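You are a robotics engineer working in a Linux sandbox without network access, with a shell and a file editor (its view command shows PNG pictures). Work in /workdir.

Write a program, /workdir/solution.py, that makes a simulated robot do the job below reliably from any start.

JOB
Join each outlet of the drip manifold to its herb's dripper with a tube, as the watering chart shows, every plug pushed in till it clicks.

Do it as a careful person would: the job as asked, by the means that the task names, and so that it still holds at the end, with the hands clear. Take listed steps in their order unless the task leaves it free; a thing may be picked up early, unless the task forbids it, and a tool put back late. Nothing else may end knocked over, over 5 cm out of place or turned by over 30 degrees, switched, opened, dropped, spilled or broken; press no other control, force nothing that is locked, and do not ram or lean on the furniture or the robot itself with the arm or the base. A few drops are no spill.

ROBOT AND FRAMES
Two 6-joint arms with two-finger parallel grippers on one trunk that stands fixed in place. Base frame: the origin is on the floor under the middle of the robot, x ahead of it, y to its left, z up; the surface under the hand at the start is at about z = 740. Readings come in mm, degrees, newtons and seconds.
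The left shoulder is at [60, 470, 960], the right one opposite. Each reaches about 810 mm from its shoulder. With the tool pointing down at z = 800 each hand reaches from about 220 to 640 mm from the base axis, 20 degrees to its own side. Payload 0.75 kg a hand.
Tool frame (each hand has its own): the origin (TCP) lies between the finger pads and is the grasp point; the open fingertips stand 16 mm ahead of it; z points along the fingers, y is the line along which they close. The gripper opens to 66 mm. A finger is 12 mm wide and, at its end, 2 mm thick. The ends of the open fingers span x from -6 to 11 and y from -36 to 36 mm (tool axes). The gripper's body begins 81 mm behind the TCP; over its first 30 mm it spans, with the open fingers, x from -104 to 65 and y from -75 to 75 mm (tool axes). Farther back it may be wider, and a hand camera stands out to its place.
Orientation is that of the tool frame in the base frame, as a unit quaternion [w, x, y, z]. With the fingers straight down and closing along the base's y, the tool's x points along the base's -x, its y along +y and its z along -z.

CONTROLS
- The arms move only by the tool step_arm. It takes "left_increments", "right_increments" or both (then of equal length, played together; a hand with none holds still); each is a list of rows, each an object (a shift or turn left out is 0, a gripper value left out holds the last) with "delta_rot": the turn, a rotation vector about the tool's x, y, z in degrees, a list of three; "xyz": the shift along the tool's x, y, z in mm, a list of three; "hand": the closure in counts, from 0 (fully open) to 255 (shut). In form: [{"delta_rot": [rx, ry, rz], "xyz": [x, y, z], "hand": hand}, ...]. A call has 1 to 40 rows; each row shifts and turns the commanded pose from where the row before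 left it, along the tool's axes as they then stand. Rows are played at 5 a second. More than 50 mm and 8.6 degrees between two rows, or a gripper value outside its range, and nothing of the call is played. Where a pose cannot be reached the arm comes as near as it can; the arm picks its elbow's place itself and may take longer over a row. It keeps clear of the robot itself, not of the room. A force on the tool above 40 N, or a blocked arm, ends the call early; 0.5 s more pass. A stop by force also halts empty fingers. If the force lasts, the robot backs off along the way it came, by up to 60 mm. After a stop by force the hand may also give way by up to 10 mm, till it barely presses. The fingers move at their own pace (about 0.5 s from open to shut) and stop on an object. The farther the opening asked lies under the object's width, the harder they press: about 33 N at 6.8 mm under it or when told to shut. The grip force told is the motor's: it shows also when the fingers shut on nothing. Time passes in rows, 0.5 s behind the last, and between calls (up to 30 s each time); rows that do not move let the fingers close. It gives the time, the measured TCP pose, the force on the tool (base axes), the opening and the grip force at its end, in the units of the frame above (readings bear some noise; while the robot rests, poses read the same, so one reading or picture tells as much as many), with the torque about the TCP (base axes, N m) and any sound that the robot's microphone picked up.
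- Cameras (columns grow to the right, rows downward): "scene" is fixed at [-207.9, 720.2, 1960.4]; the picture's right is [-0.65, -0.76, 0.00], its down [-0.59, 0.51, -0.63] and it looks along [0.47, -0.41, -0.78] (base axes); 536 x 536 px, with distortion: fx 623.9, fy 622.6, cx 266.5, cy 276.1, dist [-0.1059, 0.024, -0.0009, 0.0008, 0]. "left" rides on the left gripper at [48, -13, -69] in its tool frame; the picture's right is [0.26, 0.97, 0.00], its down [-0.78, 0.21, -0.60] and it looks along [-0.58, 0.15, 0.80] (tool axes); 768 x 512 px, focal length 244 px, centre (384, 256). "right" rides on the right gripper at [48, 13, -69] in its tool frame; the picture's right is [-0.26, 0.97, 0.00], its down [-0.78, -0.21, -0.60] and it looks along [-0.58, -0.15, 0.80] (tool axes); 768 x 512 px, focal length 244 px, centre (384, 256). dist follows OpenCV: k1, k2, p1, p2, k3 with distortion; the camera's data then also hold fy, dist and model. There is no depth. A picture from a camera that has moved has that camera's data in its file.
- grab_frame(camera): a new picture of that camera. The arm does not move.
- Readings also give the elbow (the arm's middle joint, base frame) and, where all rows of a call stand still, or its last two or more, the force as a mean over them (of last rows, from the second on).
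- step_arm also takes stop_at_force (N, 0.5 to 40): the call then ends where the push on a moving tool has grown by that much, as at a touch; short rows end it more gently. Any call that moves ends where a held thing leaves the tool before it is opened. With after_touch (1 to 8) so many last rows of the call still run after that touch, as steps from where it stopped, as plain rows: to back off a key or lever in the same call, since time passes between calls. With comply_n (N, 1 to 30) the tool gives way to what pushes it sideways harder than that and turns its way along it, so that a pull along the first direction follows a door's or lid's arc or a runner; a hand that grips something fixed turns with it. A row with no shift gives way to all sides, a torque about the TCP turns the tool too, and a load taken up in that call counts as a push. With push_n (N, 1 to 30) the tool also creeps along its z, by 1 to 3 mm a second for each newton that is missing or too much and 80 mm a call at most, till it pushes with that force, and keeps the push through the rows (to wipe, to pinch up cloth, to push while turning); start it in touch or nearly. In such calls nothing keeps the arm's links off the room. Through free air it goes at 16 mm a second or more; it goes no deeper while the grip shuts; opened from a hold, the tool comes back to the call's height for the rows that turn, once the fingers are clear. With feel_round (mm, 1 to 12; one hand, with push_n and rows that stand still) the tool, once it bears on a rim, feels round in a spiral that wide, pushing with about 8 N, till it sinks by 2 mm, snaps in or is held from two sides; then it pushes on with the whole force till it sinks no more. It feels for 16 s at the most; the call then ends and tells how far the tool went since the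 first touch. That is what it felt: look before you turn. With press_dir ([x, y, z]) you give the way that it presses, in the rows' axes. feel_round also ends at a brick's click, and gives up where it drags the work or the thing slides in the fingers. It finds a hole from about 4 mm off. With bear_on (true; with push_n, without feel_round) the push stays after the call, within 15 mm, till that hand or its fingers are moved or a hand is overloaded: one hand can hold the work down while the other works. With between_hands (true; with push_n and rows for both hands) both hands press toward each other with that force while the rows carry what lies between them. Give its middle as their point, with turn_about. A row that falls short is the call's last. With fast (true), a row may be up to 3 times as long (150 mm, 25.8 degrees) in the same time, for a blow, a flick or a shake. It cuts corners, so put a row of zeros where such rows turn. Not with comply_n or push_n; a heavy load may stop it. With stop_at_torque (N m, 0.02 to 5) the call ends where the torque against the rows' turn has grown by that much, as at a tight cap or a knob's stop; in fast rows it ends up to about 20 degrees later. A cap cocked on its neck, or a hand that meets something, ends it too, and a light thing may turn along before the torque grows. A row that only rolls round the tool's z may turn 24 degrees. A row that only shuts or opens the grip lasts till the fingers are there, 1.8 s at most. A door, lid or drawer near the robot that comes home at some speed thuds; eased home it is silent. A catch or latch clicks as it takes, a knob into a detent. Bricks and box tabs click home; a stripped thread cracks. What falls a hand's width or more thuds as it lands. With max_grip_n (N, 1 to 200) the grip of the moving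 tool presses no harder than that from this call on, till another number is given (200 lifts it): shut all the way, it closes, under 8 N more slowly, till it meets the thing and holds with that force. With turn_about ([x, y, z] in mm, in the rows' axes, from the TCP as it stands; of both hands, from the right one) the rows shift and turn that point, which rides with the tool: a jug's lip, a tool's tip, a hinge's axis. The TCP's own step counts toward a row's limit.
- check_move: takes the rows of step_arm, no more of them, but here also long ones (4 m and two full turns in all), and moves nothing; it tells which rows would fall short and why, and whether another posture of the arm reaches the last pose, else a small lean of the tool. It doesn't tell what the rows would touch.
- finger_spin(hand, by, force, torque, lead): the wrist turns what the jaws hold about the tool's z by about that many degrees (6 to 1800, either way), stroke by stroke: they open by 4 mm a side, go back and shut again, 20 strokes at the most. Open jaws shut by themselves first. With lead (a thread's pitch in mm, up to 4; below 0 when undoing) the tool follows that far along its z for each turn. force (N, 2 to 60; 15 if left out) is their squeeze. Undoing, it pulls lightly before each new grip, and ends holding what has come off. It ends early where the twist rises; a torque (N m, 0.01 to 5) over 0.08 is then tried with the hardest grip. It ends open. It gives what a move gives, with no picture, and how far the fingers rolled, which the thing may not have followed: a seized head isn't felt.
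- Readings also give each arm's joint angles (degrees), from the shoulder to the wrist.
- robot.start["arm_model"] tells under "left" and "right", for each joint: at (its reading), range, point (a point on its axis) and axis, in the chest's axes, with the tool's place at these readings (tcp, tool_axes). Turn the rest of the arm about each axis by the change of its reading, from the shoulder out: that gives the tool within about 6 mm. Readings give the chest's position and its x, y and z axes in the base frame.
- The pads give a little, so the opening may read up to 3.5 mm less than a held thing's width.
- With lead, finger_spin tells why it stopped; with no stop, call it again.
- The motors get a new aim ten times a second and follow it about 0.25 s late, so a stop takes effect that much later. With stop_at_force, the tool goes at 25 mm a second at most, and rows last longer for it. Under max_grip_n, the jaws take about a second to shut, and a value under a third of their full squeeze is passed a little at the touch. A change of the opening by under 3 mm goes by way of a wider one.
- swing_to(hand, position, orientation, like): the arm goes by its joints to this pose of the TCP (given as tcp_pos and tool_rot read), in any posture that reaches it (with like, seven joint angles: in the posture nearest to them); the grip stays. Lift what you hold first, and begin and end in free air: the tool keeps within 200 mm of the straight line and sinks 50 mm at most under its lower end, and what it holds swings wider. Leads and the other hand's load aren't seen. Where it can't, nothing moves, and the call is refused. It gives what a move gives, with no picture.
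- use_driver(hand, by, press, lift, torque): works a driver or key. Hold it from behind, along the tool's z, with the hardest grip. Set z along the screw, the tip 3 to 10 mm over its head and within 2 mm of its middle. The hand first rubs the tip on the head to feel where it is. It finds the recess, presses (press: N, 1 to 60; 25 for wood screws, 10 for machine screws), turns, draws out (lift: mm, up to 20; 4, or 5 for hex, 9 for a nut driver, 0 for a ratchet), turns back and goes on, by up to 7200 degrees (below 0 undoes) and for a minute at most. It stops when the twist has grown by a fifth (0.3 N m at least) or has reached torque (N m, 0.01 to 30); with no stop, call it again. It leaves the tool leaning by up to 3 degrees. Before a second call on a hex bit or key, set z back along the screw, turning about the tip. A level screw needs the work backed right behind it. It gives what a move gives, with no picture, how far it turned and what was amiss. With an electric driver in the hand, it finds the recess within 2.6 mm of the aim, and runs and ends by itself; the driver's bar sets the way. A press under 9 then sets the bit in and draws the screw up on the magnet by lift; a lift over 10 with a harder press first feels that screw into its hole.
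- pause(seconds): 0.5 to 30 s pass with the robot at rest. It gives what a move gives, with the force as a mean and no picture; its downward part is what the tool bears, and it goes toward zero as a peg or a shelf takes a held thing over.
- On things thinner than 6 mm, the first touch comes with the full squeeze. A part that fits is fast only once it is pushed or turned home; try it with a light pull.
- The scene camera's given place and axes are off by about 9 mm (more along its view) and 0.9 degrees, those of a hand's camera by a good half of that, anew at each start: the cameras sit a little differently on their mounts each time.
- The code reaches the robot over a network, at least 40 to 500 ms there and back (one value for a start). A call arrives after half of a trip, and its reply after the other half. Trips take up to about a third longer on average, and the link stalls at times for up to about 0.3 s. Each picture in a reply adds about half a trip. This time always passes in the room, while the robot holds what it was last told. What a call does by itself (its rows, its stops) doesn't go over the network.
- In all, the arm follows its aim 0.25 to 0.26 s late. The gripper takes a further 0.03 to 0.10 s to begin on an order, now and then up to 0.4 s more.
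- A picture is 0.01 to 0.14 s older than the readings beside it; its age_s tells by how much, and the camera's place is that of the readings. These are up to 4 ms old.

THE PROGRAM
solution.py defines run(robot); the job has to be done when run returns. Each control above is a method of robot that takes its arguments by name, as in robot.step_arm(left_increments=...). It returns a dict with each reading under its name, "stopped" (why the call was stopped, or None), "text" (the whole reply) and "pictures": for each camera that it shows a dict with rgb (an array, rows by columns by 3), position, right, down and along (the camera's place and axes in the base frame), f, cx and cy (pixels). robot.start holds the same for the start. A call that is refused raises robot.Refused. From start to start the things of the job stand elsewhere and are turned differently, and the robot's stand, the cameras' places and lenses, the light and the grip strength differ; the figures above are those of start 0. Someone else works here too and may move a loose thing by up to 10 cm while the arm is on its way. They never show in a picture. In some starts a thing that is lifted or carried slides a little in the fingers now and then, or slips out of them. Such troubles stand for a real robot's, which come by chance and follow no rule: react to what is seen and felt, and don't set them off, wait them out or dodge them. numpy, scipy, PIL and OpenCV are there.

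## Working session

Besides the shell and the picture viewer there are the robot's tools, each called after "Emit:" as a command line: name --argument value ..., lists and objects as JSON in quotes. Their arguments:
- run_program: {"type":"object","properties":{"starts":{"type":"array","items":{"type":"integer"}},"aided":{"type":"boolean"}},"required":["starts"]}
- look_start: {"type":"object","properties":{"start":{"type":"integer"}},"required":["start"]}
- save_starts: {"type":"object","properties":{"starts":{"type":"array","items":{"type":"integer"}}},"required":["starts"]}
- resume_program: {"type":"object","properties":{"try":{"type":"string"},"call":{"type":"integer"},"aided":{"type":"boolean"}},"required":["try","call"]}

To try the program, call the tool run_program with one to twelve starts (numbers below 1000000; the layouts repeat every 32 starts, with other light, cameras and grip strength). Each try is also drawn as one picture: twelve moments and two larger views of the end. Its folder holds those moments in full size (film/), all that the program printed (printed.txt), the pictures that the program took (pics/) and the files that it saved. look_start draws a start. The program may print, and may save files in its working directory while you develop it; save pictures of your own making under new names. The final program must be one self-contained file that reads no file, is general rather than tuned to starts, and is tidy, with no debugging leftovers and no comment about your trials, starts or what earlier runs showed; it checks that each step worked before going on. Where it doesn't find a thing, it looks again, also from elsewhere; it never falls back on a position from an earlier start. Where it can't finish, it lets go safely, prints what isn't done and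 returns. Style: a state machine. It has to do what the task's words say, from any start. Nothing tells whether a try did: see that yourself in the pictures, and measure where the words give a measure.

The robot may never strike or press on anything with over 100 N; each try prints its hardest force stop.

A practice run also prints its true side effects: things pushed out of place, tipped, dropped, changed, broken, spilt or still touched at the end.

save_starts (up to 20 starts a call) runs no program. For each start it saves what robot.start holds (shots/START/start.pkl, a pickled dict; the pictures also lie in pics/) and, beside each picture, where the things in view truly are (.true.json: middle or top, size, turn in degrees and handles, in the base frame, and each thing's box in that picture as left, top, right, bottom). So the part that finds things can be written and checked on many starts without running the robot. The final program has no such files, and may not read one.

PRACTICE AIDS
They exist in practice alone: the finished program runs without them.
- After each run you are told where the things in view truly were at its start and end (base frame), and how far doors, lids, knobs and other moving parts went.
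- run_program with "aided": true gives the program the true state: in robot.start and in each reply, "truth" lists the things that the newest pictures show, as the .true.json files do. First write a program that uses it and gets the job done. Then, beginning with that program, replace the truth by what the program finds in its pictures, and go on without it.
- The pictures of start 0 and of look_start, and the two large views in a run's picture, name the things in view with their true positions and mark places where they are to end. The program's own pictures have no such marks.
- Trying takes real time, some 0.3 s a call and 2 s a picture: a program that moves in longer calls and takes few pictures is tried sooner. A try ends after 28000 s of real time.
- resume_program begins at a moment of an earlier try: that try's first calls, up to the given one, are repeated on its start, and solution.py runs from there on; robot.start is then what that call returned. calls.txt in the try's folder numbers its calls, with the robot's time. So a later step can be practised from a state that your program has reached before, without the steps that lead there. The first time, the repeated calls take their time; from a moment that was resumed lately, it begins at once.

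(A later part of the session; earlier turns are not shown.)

```bash
cd /workdir/dev/src; cat a_*.py b_arm.py
```

```text
"""Joins each outlet of the drip manifold to its herb's dripper, as the chart shows.

The hands share the work on a tube. The holder picks it up just behind one plug and lets the
other plug hang; the inserter takes that plug in the air and pushes it into the dripper, then
takes the first plug from the holder and pushes it into the outlet.

Lengths are in mm, angles in degrees, forces in newtons; places are in the base frame.
"""
from dataclasses import dataclass, field
from enum import Enum, auto
from itertools import combinations, product
from operator import itemgetter

import cv2
import numpy as np
from scipy.optimize import least_squares, linear_sum_assignment, minimize
from scipy.spatial.transform import Rotation

TABLE_Z = 740.0
UP = np.array([0.0, 0.0, 1.0])


class Setback(Exception):
    """A step did not have the result that it should have had."""


# ---------------------------------------------------------------------------------- geometry

def unit(vector):
    vector = np.asarray(vector, float)
    return vector / np.linalg.norm(vector, axis=-1, keepdims=True)


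def norm(vector):
    return float(np.linalg.norm(vector))


def turn(rotation_vector):
    return cv2.Rodrigues(np.radians(np.asarray(rotation_vector, float)))[0]


def turn_of(matrix):
    return np.degrees(Rotation.from_matrix(matrix).as_rotvec())


def about_y(angle):
    c, s = np.cos(np.radians(angle)), np.sin(np.radians(angle))
    return np.array([[c, 0, s], [0, 1, 0], [-s, 0, c]])


def about_z(angle):
    c, s = np.cos(np.radians(angle)), np.sin(np.radians(angle))
    return np.array([[c, -s, 0], [s, c, 0], [0, 0, 1]])


def heading(azimuth):
    return about_z(azimuth)[:, 0]


def azimuth_of(vector):
    return float(np.degrees(np.arctan2(vector[1], vector[0])))


def angle_between(a, b):
    return float(np.degrees(np.arccos(np.clip(unit(a) @ unit(b), -1, 1))))


def aligning(a, b):
    """The smallest rotation that takes direction a to direction b."""
    axis = np.cross(a, b)
    return turn(axis / max(norm(axis), 1e-9) * angle_between(a, b))


def pointing(azimuth, pitch):
    """Tool axes: the fingers are raised by pitch from straight down, the camera below them."""
    return about_z(azimuth) @ about_y(-pitch) @ np.diag([-1.0, 1.0, -1.0])


# -------------------------------------------------------------------------------------- arms

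UPPER_ARM, ELBOW_OFFSET, FOREARM, HAND = 305.9, 11.31, 300.0, 199.8
JOINT_LOW = np.array([-170, -100, 5, -165, 5, -167.0])
JOINT_HIGH = np.array([170, 67, 170, 165, 119, 167.0])
DEAD_BAND = np.array([0.27, 0.66, 0.38, 0.15, 0.15, 0.15])
FINGER_TIP, PAD_MIDDLE, FULL_OPENING = 16.0, 2.5, 66.0
LEAST_WRIST_BEND, MOST_WRIST_ROLL = 14.0, 145.0
TUBE_OPENING, PLUG_OPENING = (1.2, 6.0), (10.0, 15.5)


class Arm:
    """One arm with its hand and camera.

    joints is what the motors read, offsets what they are off by, and aim what they were last
    told; position and axes are the best knowledge of the true tool pose. load is the pose, in
    the tool frame, of the plug that is held: by itself (by_plug) or by the tube behind it.
    """

    def __init__(self, robot, side):
        self.robot, self.side, self.partner = robot, side, None
        self.sign = 1 if side == "left" else -1
        self.shoulder = np.array([60.0, 470.0 * self.sign, 960.0])
        self.offsets = np.zeros(6)
        self.tool_shift = np.zeros(3)
        self.colour_gains = np.ones(3, np.float32)
        self.load, self.by_plug = None, False
        position, axes = self.take_readings(robot.start)
        self.aim = self.joints.copy()
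        camera = robot.start["pictures"][side]
        self.told_mount = (axes.T @ (np.array(camera["position"]) - position),
                           axes.T @ camera_axes(camera))
        self.mount = self.told_mount

    def forward(self, joints):
        waist = about_z(joints[0])
        forearm = waist @ about_y(joints[1] + joints[2])
        axes = forearm @ about_z(joints[3]) @ about_y(joints[4]) @ about_z(joints[5])
        elbow = self.shoulder + UPPER_ARM * (waist @ about_y(joints[1] + ELBOW_OFFSET))[:, 2]
        return elbow + FOREARM * forearm[:, 2] + HAND * axes[:, 2], axes

    def true_pose(self, joints):
        position, axes = self.forward(joints + self.offsets)
        return position + axes @ self.tool_shift, axes

    def solution(self, position, axes):
        """The joint readings at which the tool truly has this pose, or None.

        The wrist is always bent the same way, since the arm cannot be led through its straight posture.
        """
        wrist = position - axes @ (self.tool_shift + [0, 0, HAND]) - self.shoulder
        span = norm(wrist)
        if not 150 < span < UPPER_ARM + FOREARM - 4:
            return None
        lean = np.degrees(np.arctan2(np.hypot(wrist[0], wrist[1]), wrist[2]))
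        upper, fore = (np.degrees(np.arccos((a * a + span * span - b * b) / (2 * a * span)))
                       for a, b in ((UPPER_ARM, FOREARM), (FOREARM, UPPER_ARM)))
        rest = (about_z(azimuth_of(wrist)) @ about_y(lean + fore)).T @ axes
        joints = np.array([azimuth_of(wrist), lean - upper - ELBOW_OFFSET, upper + fore + ELBOW_OFFSET,
                           azimuth_of(rest[:, 2]), angle_between(rest[:, 2], UP),
                           azimuth_of([-rest[2, 0], rest[2, 1]])]) - self.offsets
        return joints if (joints > JOINT_LOW).all() and (joints < JOINT_HIGH).all() else None

    def reaches(self, position, axes):
        return self.solution(position, axes) is not None

    def reaches_easily(self, position, axes):
        """Whether the wrist also has room to move on from this pose."""
        joints = self.solution(position, axes)
        return joints is not None and joints[4] > LEAST_WRIST_BEND and abs(joints[3]) < MOST_WRIST_ROLL

    def eased(self, position, axes):
        """The nearest pose in easy reach: with the fingers lowered or raised, or nearer the shoulder."""
        level, inward = unit(np.cross(UP, position - self.shoulder)), unit(self.shoulder - position)
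        for dip, back in sorted(product((0, 8, 16, 24, 32, 45, -10, -20), range(0, 121, 15)),
                                key=lambda change: abs(change[0]) + change[1]):
            pose = position + back * inward, turn(dip * level) @ axes
            if self.reaches_easily(*pose):
                return pose
        raise Setback(f"the {self.side} arm does not get near {np.round(position)}")

    def route(self, start, position, axes):
        """Joint readings that lead to this pose: the wrist turns evenly, the tool's point goes straight."""
        goal, first = self.solution(position, axes), self.true_pose(start)[0]
        if goal is None:
            raise Setback(f"the {self.side} arm does not reach {np.round(position)}")
        count = int(max(norm(position - first) / 70, np.abs(goal - start).max() / 25)) + 1
        way = []
        for share in np.arange(1, count) / count:
            joints = start + share * (goal - start)
            for _ in range(3):
                rates = self.jacobian(joints)[:3, :3]
                miss = first + share * (position - first) - self.true_pose(joints)[0]
                joints[:3] += np.linalg.solve(rates.T @ rates + 0.3 * np.eye(3), rates.T @ miss)
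            way.append(np.clip(joints, JOINT_LOW, JOINT_HIGH))
        return way + [goal]

    def jacobian(self, joints):
        """Shift and turn of the tool for a degree of each joint."""
        position, axes = self.forward(joints)
        columns = []
        for step in 0.01 * np.eye(6):
            moved, turned = self.forward(joints + step)
            spin = turned @ axes.T
            columns.append(np.r_[moved - position,
                                 np.degrees([spin[2, 1], spin[0, 2], spin[1, 0]])])
        return np.array(columns).T / 0.01

    def _matched(self, joints, position, axes):
        """The coarse joint readings, trimmed to agree with the finer pose reading."""
        model_position, model_axes = self.forward(joints)
        miss = np.r_[position - model_position, turn_of(axes @ model_axes.T)]
        weight = np.array([5, 5, 5, 12, 12, 12.0])
        system = np.vstack([self.jacobian(joints) * weight[:, None], 3 * np.eye(6)])
        return joints + np.linalg.lstsq(system, np.r_[miss * weight, np.zeros(6)], rcond=None)[0]

    def take_readings(self, reply):
        w, x, y, z = reply[self.side + "_tool_rot"]
        axes = Rotation.from_quat([x, y, z, w]).as_matrix()
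        position = np.array(reply[self.side + "_tcp_pos"], float)
        joints = np.delete(np.array(reply[self.side + "_joint angles"], float), 2)
        joints *= [self.sign * -1, 1, 1, self.sign * -1, 1, self.sign * -1]
        self.joints = self._matched(joints, position, axes)
        self.opening = float(reply[self.side + "_gripper_width"])
        return position, axes

    @property
    def position(self):
        return self.true_pose(self.joints)[0]

    @property
    def axes(self):
        return self.true_pose(self.joints)[1]

    @property
    def pose(self):
        return self.true_pose(self.joints)

    def look(self):
        camera = self.robot.grab_frame(camera=self.side)["pictures"][self.side]
        axes = camera_axes(camera) @ self.told_mount[1].T
        position = np.array(camera["position"]) - axes @ self.told_mount[0]
        self.joints = self._matched(self.joints, position, axes)
        return Picture(self, camera)

    def rows_through(self, way):
        poses = [self.forward(joints) for joints in way]
        return [{"xyz": (axes.T @ (next_position - position)).tolist(),
                 "delta_rot": turn_of(axes.T @ next_axes).tolist()}
                for (position, axes), (next_position, next_axes) in zip(poses, poses[1:])]

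    def row_counts(self, way, step):
        """How many rows it takes to get to each point of the way."""
        counts, pieces = [0], 4
        for start, goal in zip(way, way[1:]):
            sizes = [max(norm(row["xyz"]) / step, norm(row["delta_rot"]) / 6.5)
                     for row in self.rows_through(np.linspace(start, goal, pieces + 1))]
            counts.append(counts[-1] + max(pieces * max(sizes), np.abs(goal - start).max() / 10, 0.01))
        return counts

    def move(self, *poses, **options):
        return travel(*({self: pose} for pose in poses), **options)

    def settle(self, position, axes, tolerance, step=15):
        """Moves to a pose and makes up for what friction leaves over; gives the miss that remains."""
        for _ in range(4):
            self.move((position, axes), step=step)
            miss = norm((self.position - position) * [1, 1, 0.6])
            if miss < tolerance:
                break
        return miss

    def open_to(self, opening):
        self.load = None
        play({self: [{"hand": round(255 * (1 - opening / FULL_OPENING))}]})

    def rest(self, seconds):
        reply = self.robot.pause(seconds=seconds)
        self.take_readings(reply)
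        self.partner.take_readings(reply)

    @property
    def holds(self):
        """Whether the fingers are still as far apart as the load needs."""
        low, high = PLUG_OPENING if self.by_plug else TUBE_OPENING
        return self.load is not None and low < self.opening < high


def play(rows, **options):
    """Plays rows on one or both arms; a stop or a push leaves the aims where the arms are."""
    first_arm = next(iter(rows))
    for first in range(0, max(map(len, rows.values())), 40):
        reply = first_arm.robot.step_arm(**{arm.side + "_increments": own[first:first + 40]
                                            for arm, own in rows.items()}, **options)
        first_arm.take_readings(reply)
        first_arm.partner.take_readings(reply)
        if reply["stopped"] or "push_n" in options:
            for arm in rows:
                arm.aim = arm.joints.copy()
            break
    return reply


def travel(*legs, step=40, touching=False, **options):
    """Moves through the legs, each of which gives a tool pose for the arms that move in it.

    Each joint is aimed beyond its goal by what friction holds it back. What it misses all the
    same corrects the aim, unless the hand is meant to end up touching something.
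    """
    arms = {arm for leg in legs for arm in leg}
    aims = {arm: arm.aim for arm in arms}
    goals = {arm: arm.joints for arm in arms}
    gains = {arm: np.zeros(6) for arm in arms}
    rows = {arm: [] for arm in arms}
    for leg in legs:
        ways = {arm: [aims[arm]] for arm in arms}
        for arm, pose in leg.items():
            for joints in arm.route(goals[arm], *pose):
                goals[arm], change = joints, joints - goals[arm]
                aims[arm] = np.where(np.abs(change) > 0.1, joints + DEAD_BAND * np.sign(change), aims[arm])
                gains[arm] = np.maximum(gains[arm], np.interp(np.abs(change), (0.1, 0.11, 5), (0, 0.7, 1)))
                ways[arm].append(aims[arm])
        counts = {arm: arm.row_counts(ways[arm], step) for arm in arms}
        total = int(max(own[-1] for own in counts.values())) + 1
        for arm in arms:
            moments = np.linspace(0, counts[arm][-1], total + 1)
            rows[arm] += arm.rows_through(np.transpose([np.interp(moments, counts[arm], joint)
                                                        for joint in np.transpose(ways[arm])]))
    for arm in arms:
        arm.aim = aims[arm]
    reply = play(rows, **options)
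    if reply["stopped"] and not touching:
        raise Setback(f"a move was stopped: {reply['stopped']}")
    if not touching:
        for arm in arms:
            arm.aim = arm.aim + gains[arm] * (arm.joints - goals[arm])
    return reply
```

```bash
cd /workdir/dev/src; cat c_picture.py d_sockets.py
```

```text
# ---------------------------------------------------------------------------------- pictures

TABLE_SHADE = (1.0, 0.95, 0.895)


def camera_axes(camera):
    left, _, right = np.linalg.svd(np.array([camera["right"], camera["down"], camera["along"]]).T)
    return left @ right


def sample(image, pixels):
    """Bilinear samples of the image at an array of (column, row) pairs."""
    flat = np.asarray(pixels, np.float32).reshape(-1, 2)
    padded = np.zeros((-(-len(flat) // 512) * 512, 2), np.float32)
    padded[:len(flat)] = flat
    values = cv2.remap(image, padded.reshape(-1, 512, 2), None, cv2.INTER_LINEAR,
                       borderMode=cv2.BORDER_REPLICATE)
    return values.reshape(len(padded), -1)[:len(flat)].reshape(pixels.shape[:-1] + image.shape[2:])


def ramp(value, low, high):
    return np.clip((value - low) / (high - low), 0, 1)


def balanced(rgb, gains):
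    """The colours with these gains applied; what was overexposed stays so."""
    return np.minimum(rgb * np.maximum(gains, ramp(rgb, 0, 252)), 255)


def finger_outline(half_opening, side):
    """Tool-frame corners of a finger's end, each followed by a point up its edge."""
    return np.array([[7.7, 0, FINGER_TIP], [13.0, 11.3, -10], [-2.6, 0, FINGER_TIP],
                     [-10.7, 1.9, -10]]) * [1, side, 1] + [0, side * half_opening, 0]


class Picture:
    """A hand camera's picture, with the joint readings at which it was taken."""

    def __init__(self, arm, camera):
        self.arm, self.joints, self.opening = arm, arm.joints.copy(), arm.opening
        self.rgb = balanced(np.asarray(camera["rgb"], np.float32), arm.colour_gains)
        self.focal, self.centre = float(camera["f"]), np.array([camera["cx"], camera["cy"]], float)
        self.size = np.array(self.rgb.shape[1::-1])
        self.place()

    def place(self):
        """Works out the camera's pose from the arm's present calibration."""
        self.tool_position, self.tool_axes = self.arm.true_pose(self.joints)
        self.position = self.tool_position + self.tool_axes @ self.arm.mount[0]
        self.axes = self.tool_axes @ self.arm.mount[1]

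    def pixels(self, in_camera):
        return in_camera[..., :2] / np.maximum(in_camera[..., 2:], 1) * self.focal + self.centre

    def project(self, points):
        return self.pixels((points - self.position) @ self.axes)

    def ray(self, pixels):
        flat = (np.asarray(pixels, float) - self.centre) / self.focal
        return unit(np.concatenate([flat, np.ones(flat.shape[:-1] + (1,))], -1) @ self.axes.T)

    def at_height(self, pixels, height):
        ray = self.ray(pixels)
        return self.position + ray * (height - self.position[2]) / np.minimum(ray[..., 2:], -1e-3)

    def finger_mask(self, sides=(1, -1)):
        """Where the hand's own fingers are in the picture."""
        mask = np.zeros(self.rgb.shape[:2], np.uint8)
        for side in sides:
            tip, outer, far_tip, inner = finger_outline(self.opening / 2, side)
            corners = np.array([tip, far_tip, tip + 2.3 * (outer - tip),
                                far_tip + 3.2 * (inner - far_tip),
                                tip + [12, side * 45, -60], tip + [0, side * 45, -85]])
            hull = cv2.convexHull(self.project(self.tool_position + corners @ self.tool_axes.T)
                                  .astype(np.float32))
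            cv2.fillConvexPoly(mask, np.round(hull).astype(np.int32), 1)
        return mask

    def shows(self, pixels, sides=(1, -1), margin=2):
        inside = ((pixels > margin) & (pixels < self.size - 1 - margin)).all(-1)
        fingers = cv2.dilate(self.finger_mask(sides), np.ones((2 * margin + 1,) * 2, np.uint8))
        return inside & (sample(fingers.astype(np.float32), pixels) < 0.5)

    def flatten(self, origin, across, down, columns, rows):
        """The picture of a plane, sampled from origin in steps across and down; and its mask."""
        grid = (origin + np.arange(columns)[None, :, None] * np.asarray(across, float)
                + np.arange(rows)[:, None, None] * np.asarray(down, float))
        pixels = self.project(grid)
        return sample(self.rgb, pixels), self.shows(pixels)


def calibrate_colours(arm, pictures):
    """Takes out the camera's colour cast, going by pictures that mostly show the table."""
    colours = np.vstack([picture.rgb[::4, ::4].reshape(-1, 3) for picture in pictures])
    lit = colours[((colours / arm.colour_gains).max(1) < 250)
                  & (colours.min(1) > 0.6 * np.percentile(colours.min(1), 75))]
    gains = (TABLE_SHADE / np.median(lit / lit[:, :1], 0)).astype(np.float32)
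    arm.colour_gains = arm.colour_gains * gains
    for picture in pictures:
        picture.rgb = balanced(picture.rgb, gains)


def calibrate_mount(arm, pictures):
    """Finds the camera's place on the hand from the outline of the open finger ends.

    The fingers are the only part that is grey in all pictures; that gives their rough outline.
    In the first two pictures they stand dark against the table, which gives the fine one.
    """
    warmest = np.max([cv2.GaussianBlur(picture.rgb[..., 0] - picture.rgb[..., 2], (0, 0), 1)
                      for picture in pictures], 0)
    coloured = np.clip(8 * warmest, 0, 200)
    brightest = np.max([picture.rgb.max(2) for picture in pictures[:2]], 0)
    project = pictures[0].pixels
    told_position, told_axes = arm.told_mount
    points, normals = [], []
    for side in (1, -1):
        corners = finger_outline(pictures[0].opening / 2, side)
        flat = project((corners - told_position) @ told_axes)
        for a, b, steps in ((0, 2, np.linspace(0.2, 0.8, 6)), (0, 1, np.linspace(0.15, 1, 10)),
                            (2, 3, np.linspace(0.1, 1, 10))):
            normal = unit(flat[b] - flat[a])[::-1] * [1, -1]
            normal *= np.sign((flat[a] - flat.mean(0)) @ normal)
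            points.append(corners[a] + steps[:, None] * (corners[b] - corners[a]))
            normals.append(np.tile(normal, (len(steps), 1)))
    points, normals = np.vstack(points), np.vstack(normals)

    def outline(error):
        return project((points - told_position - error[:3]) @ (turn(error[3:]) @ told_axes))

    shifts = np.stack(np.meshgrid(*[np.arange(-16.5, 17, 1.5)] * 3), -1).reshape(-1, 3)
    guesses = project((points - told_position - shifts[:, None]) @ told_axes)
    soft = cv2.GaussianBlur(coloured, (0, 0), 2)
    contrast = (sample(soft, guesses + 4 * normals) - sample(soft, guesses - 4 * normals)).mean(1)
    error = np.r_[shifts[contrast.argmax()], np.zeros(3)]
    for image, window in ((coloured, 5), (brightest, 4), (brightest, 2.5)):
        steps = np.arange(-window, window + 0.01, 0.25)
        scan = outline(error)[:, None] + steps[:, None] * normals[:, None]
        rise = sample(image, scan + normals[:, None]) - sample(image, scan - normals[:, None])
        edges, clear = scan[np.arange(len(scan)), rise.argmax(1)], rise.max(1) > 15
        fit = least_squares(lambda e: np.r_[2 * clear * ((outline(e) - edges) * normals).sum(1),
                                            e / [5, 5, 5, 0.35, 0.35, 0.35]], error, loss="soft_l1")
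        error = fit.x
    if (clear & (np.abs(fit.fun[:len(clear)]) < 2)).mean() < 0.7:
        raise Setback(f"the {arm.side} finger ends do not stand out in the pictures")
    arm.mount = (told_position + error[:3], turn(error[3:]) @ told_axes)


# ----------------------------------------------------------------------------------- sockets

SOCKET_RADIUS, HOLE_RADIUS = 9.0, 3.6
WORK_MIDDLE, WORK_REACH = (490.0, 70.0), (170.0, 340.0)


@dataclass(eq=False)
class Row:
    """Six sockets in a line, from left to right.

    bulk lists the boxes that make up what bears them: how far each goes ahead of the line and
    behind it, half its length, and its top. slants are the angles from square at which a hand
    may come, the best first; pitches bound its pitch, and finger_room is how far it may open
    there. taken holds the numbers of the plugged sockets.
    """
    name: str
    spacing: float
    height: float
    colour: object
    bulk: tuple
    slants: tuple
    pitches: tuple
    finger_room: float
    middle: np.ndarray = None
    azimuth: float = -90.0
    taken: set = field(default_factory=set)

    def sockets(self):
        steps = (np.arange(6) - 2.5) * self.spacing
        return np.r_[self.middle, self.height] + steps[:, None] * heading(self.azimuth)

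    def lay_along(self, tops):
        self.middle, self.azimuth = tops.mean(0)[:2], azimuth_of(tops[-1] - tops[0])


def shades(rgb):
    """How far green lies under red, and blue under green, as shares of red."""
    red = rgb[..., 0] + 12
    return (rgb[..., 0] - rgb[..., 1]) / red, (rgb[..., 1] - rgb[..., 2]) / red


def brass(rgb):
    redder, yellower = shades(rgb)
    return ramp(yellower, 0.15, 0.35) * ramp(redder, -0.04, 0.03) * ramp(redder, 0.4, 0.3)


def red(rgb):
    redder, yellower = shades(rgb)
    return ramp(redder, 0.2, 0.4) * ramp(yellower, 0.14, 0.07)


def outlet_row():
    return Row("outlet", 34.0, 789.0, brass, ((48, 28, 137, 775), (9, 9, 95, 820)),
               tuple(range(0, 61, 5)), (25, 78), 27.0)


def dripper_row():
    return Row("dripper", 72.0, 819.0, red, ((22, 80, 227, 803), (9, 9, 190, 850), (-20, 75, 210, 880)),
               (60, 65, 55, 70, 50, 45), (30, 63), 36.0)


def ring_score(image, shown, step):
    """For each place of a flattened picture, how well its edges follow circles around it."""
    image = cv2.GaussianBlur(image, (0, 0), 0.45 / step)
    across, down = (cv2.Sobel(image, cv2.CV_32F, *order, scale=1 / (8 * step))
                    for order in ((1, 0), (0, 1)))
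    strength = (across ** 2 + down ** 2).sum(2) + 15 ** 2
    double_cos = (across ** 2 - down ** 2).sum(2) / strength * shown
    double_sin = 2 * (across * down).sum(2) / strength * shown
    reach = int((SOCKET_RADIUS + 2) / step)
    y, x = np.mgrid[-reach:reach + 1, -reach:reach + 1] * step
    bands = [np.exp(-0.5 * ((np.hypot(x, y) - radius) / 0.6) ** 2)
             for radius in (HOLE_RADIUS, SOCKET_RADIUS)]
    kernel = sum(band / band.sum() for band in bands) / len(bands)
    twice = 2 * np.arctan2(y, x)
    return (cv2.filter2D(double_cos.astype(np.float32), -1, kernel * np.cos(twice))
            + cv2.filter2D(double_sin.astype(np.float32), -1, kernel * np.sin(twice)))


def find_sockets(picture, row, around, reach, step=1.0):
    """Tops of such sockets within reach (along x and y) of a place, the clearest first."""
    margin = SOCKET_RADIUS + 4
    columns, rows = (2 * int((r + margin) / step) + 1 for r in reach)
    origin = np.array([around[0] - columns // 2 * step, around[1] - rows // 2 * step, row.height])
    image, shown = picture.flatten(origin, [step, 0, 0], [0, step, 0], columns, rows)
    tinted = cv2.blur(row.colour(image) * shown.astype(np.float32), (int(26 / step) | 1,) * 2)
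    score = ring_score(image, shown, step) * (tinted > 0.03)
    peaks = (score == cv2.dilate(score, np.ones((int(15 / step) | 1,) * 2))) & (score > 0.3)
    edge = int(margin / step)
    found = []
    for y, x in np.argwhere(peaks[edge:-edge, edge:-edge]) + edge:
        trim = [(line[0] - line[2]) / (2 * (line[0] - 2 * line[1] + line[2]) - 1e-9)
                for line in (score[y, x - 1:x + 2], score[y - 1:y + 2, x])]
        found.append((float(score[y, x]), origin + step * np.array([x + trim[0], y + trim[1], 0])))
    return sorted(found, key=lambda hit: -hit[0])


def whole_row(pictures, row):
    """The clearest six tops that stand evenly spaced from left to right, or None."""
    hits = [hit for picture in pictures for hit in find_sockets(picture, row, WORK_MIDDLE, WORK_REACH)
            if hit[0] > 0.4]
    places = np.array([place for _, place in hits])
    best, best_score = None, 6 * 0.5
    for first in places:
        for last in places:
            span = last - first
            if abs(norm(span) / (5 * row.spacing) - 1) > 0.16 or span[1] > -0.6 * norm(span):
                continue
            gaps = np.linalg.norm(first + np.linspace(0, 1, 6)[:, None, None] * span - places, axis=2)
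            score = sum(hits[i][0] for i in gaps.argmin(1))
            if gaps.min(1).max() < 0.28 * row.spacing and score > best_score:
                best, best_score = places[gaps.argmin(1)], score
    return best


def sightings(picture, row, tolerance, step=0.7):
    """The row's sockets that are seen near their places, as pairs of number and pixel."""
    seen = []
    tops = row.sockets()
    for number in np.flatnonzero(picture.shows(picture.project(tops), margin=8)):
        if unit(picture.position - tops[number])[2] > 0.42:
            hits = find_sockets(picture, row, tops[number], (tolerance, tolerance), step)
            if hits and hits[0][0] > 0.45:
                seen.append((number, picture.project(hits[0][1])))
    return seen


def adjust(arms, rows, pictures, seen):
    """Fits the joints' offsets and the rows' poses to what was seen; gives the misses in px."""
    seen = [(picture, row, [n for n, _ in pairs], np.array([pixel for _, pixel in pairs]))
            for picture, row, pairs in seen if pairs]
    spread = np.tile([1.0, 0.3, 0.3, 2.5, 2.5, 2.5, 0.6, 0.6, 0.6], len(arms))

    def misses(values):
        for arm, own in zip(arms, values[:len(spread)].reshape(len(arms), -1)):
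            arm.offsets, arm.tool_shift = own[:6].copy(), own[6:].copy()
        for row, own in zip(rows, values[len(spread):].reshape(-1, 3)):
            row.middle, row.azimuth = own[:2].copy(), own[2]
        for picture in pictures:
            picture.place()
        return np.concatenate([(picture.project(row.sockets()[numbers]) - pixels).ravel()
                               for picture, row, numbers, pixels in seen])

    start = np.concatenate([np.r_[arm.offsets, arm.tool_shift] for arm in arms]
                           + [np.r_[row.middle, row.azimuth] for row in rows])
    fit = least_squares(lambda v: np.r_[misses(v), v[:len(spread)] / spread], start, loss="soft_l1")
    return np.linalg.norm(misses(fit.x).reshape(-1, 2), axis=1)


def calibrate_joints(arms, outlets, drippers, pictures):
    """Finds the rows, and the offsets of the joints with which all pictures agree on them.

    The outlets stand so close that only pictures of all six tell at first which is which.
    """
    seen = []
    for picture in pictures:
        picture.place()
        six = whole_row([picture], outlets)
        if six is not None:
            outlets.lay_along(six)
            seen.append((picture, outlets, list(enumerate(picture.project(six)))))
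    if not seen:
        raise Setback("the outlets are not all in sight")
    adjust(arms, [outlets], pictures, seen)
    six = whole_row(pictures, drippers)
    if six is None:
        raise Setback("the drippers are not all in sight")
    drippers.lay_along(six)
    for tolerance in (30, 30, 14, 8, 4):
        distinct = [row for row in (outlets, drippers) if row.spacing > 2 * tolerance]
        seen = ([entry for entry in seen if entry[1] not in distinct]
                + [(picture, row, sightings(picture, row, tolerance)) for picture in pictures for row in distinct])
        misses = adjust(arms, [outlets, drippers], pictures, seen)
    for arm in arms:
        if sum(len(pairs) for picture, _, pairs in seen if picture.arm is arm) < 14:
            raise Setback(f"the {arm.side} camera has seen too few sockets")
    if np.percentile(misses, 80) > 2.5:
        raise Setback("the pictures of the sockets disagree")
```

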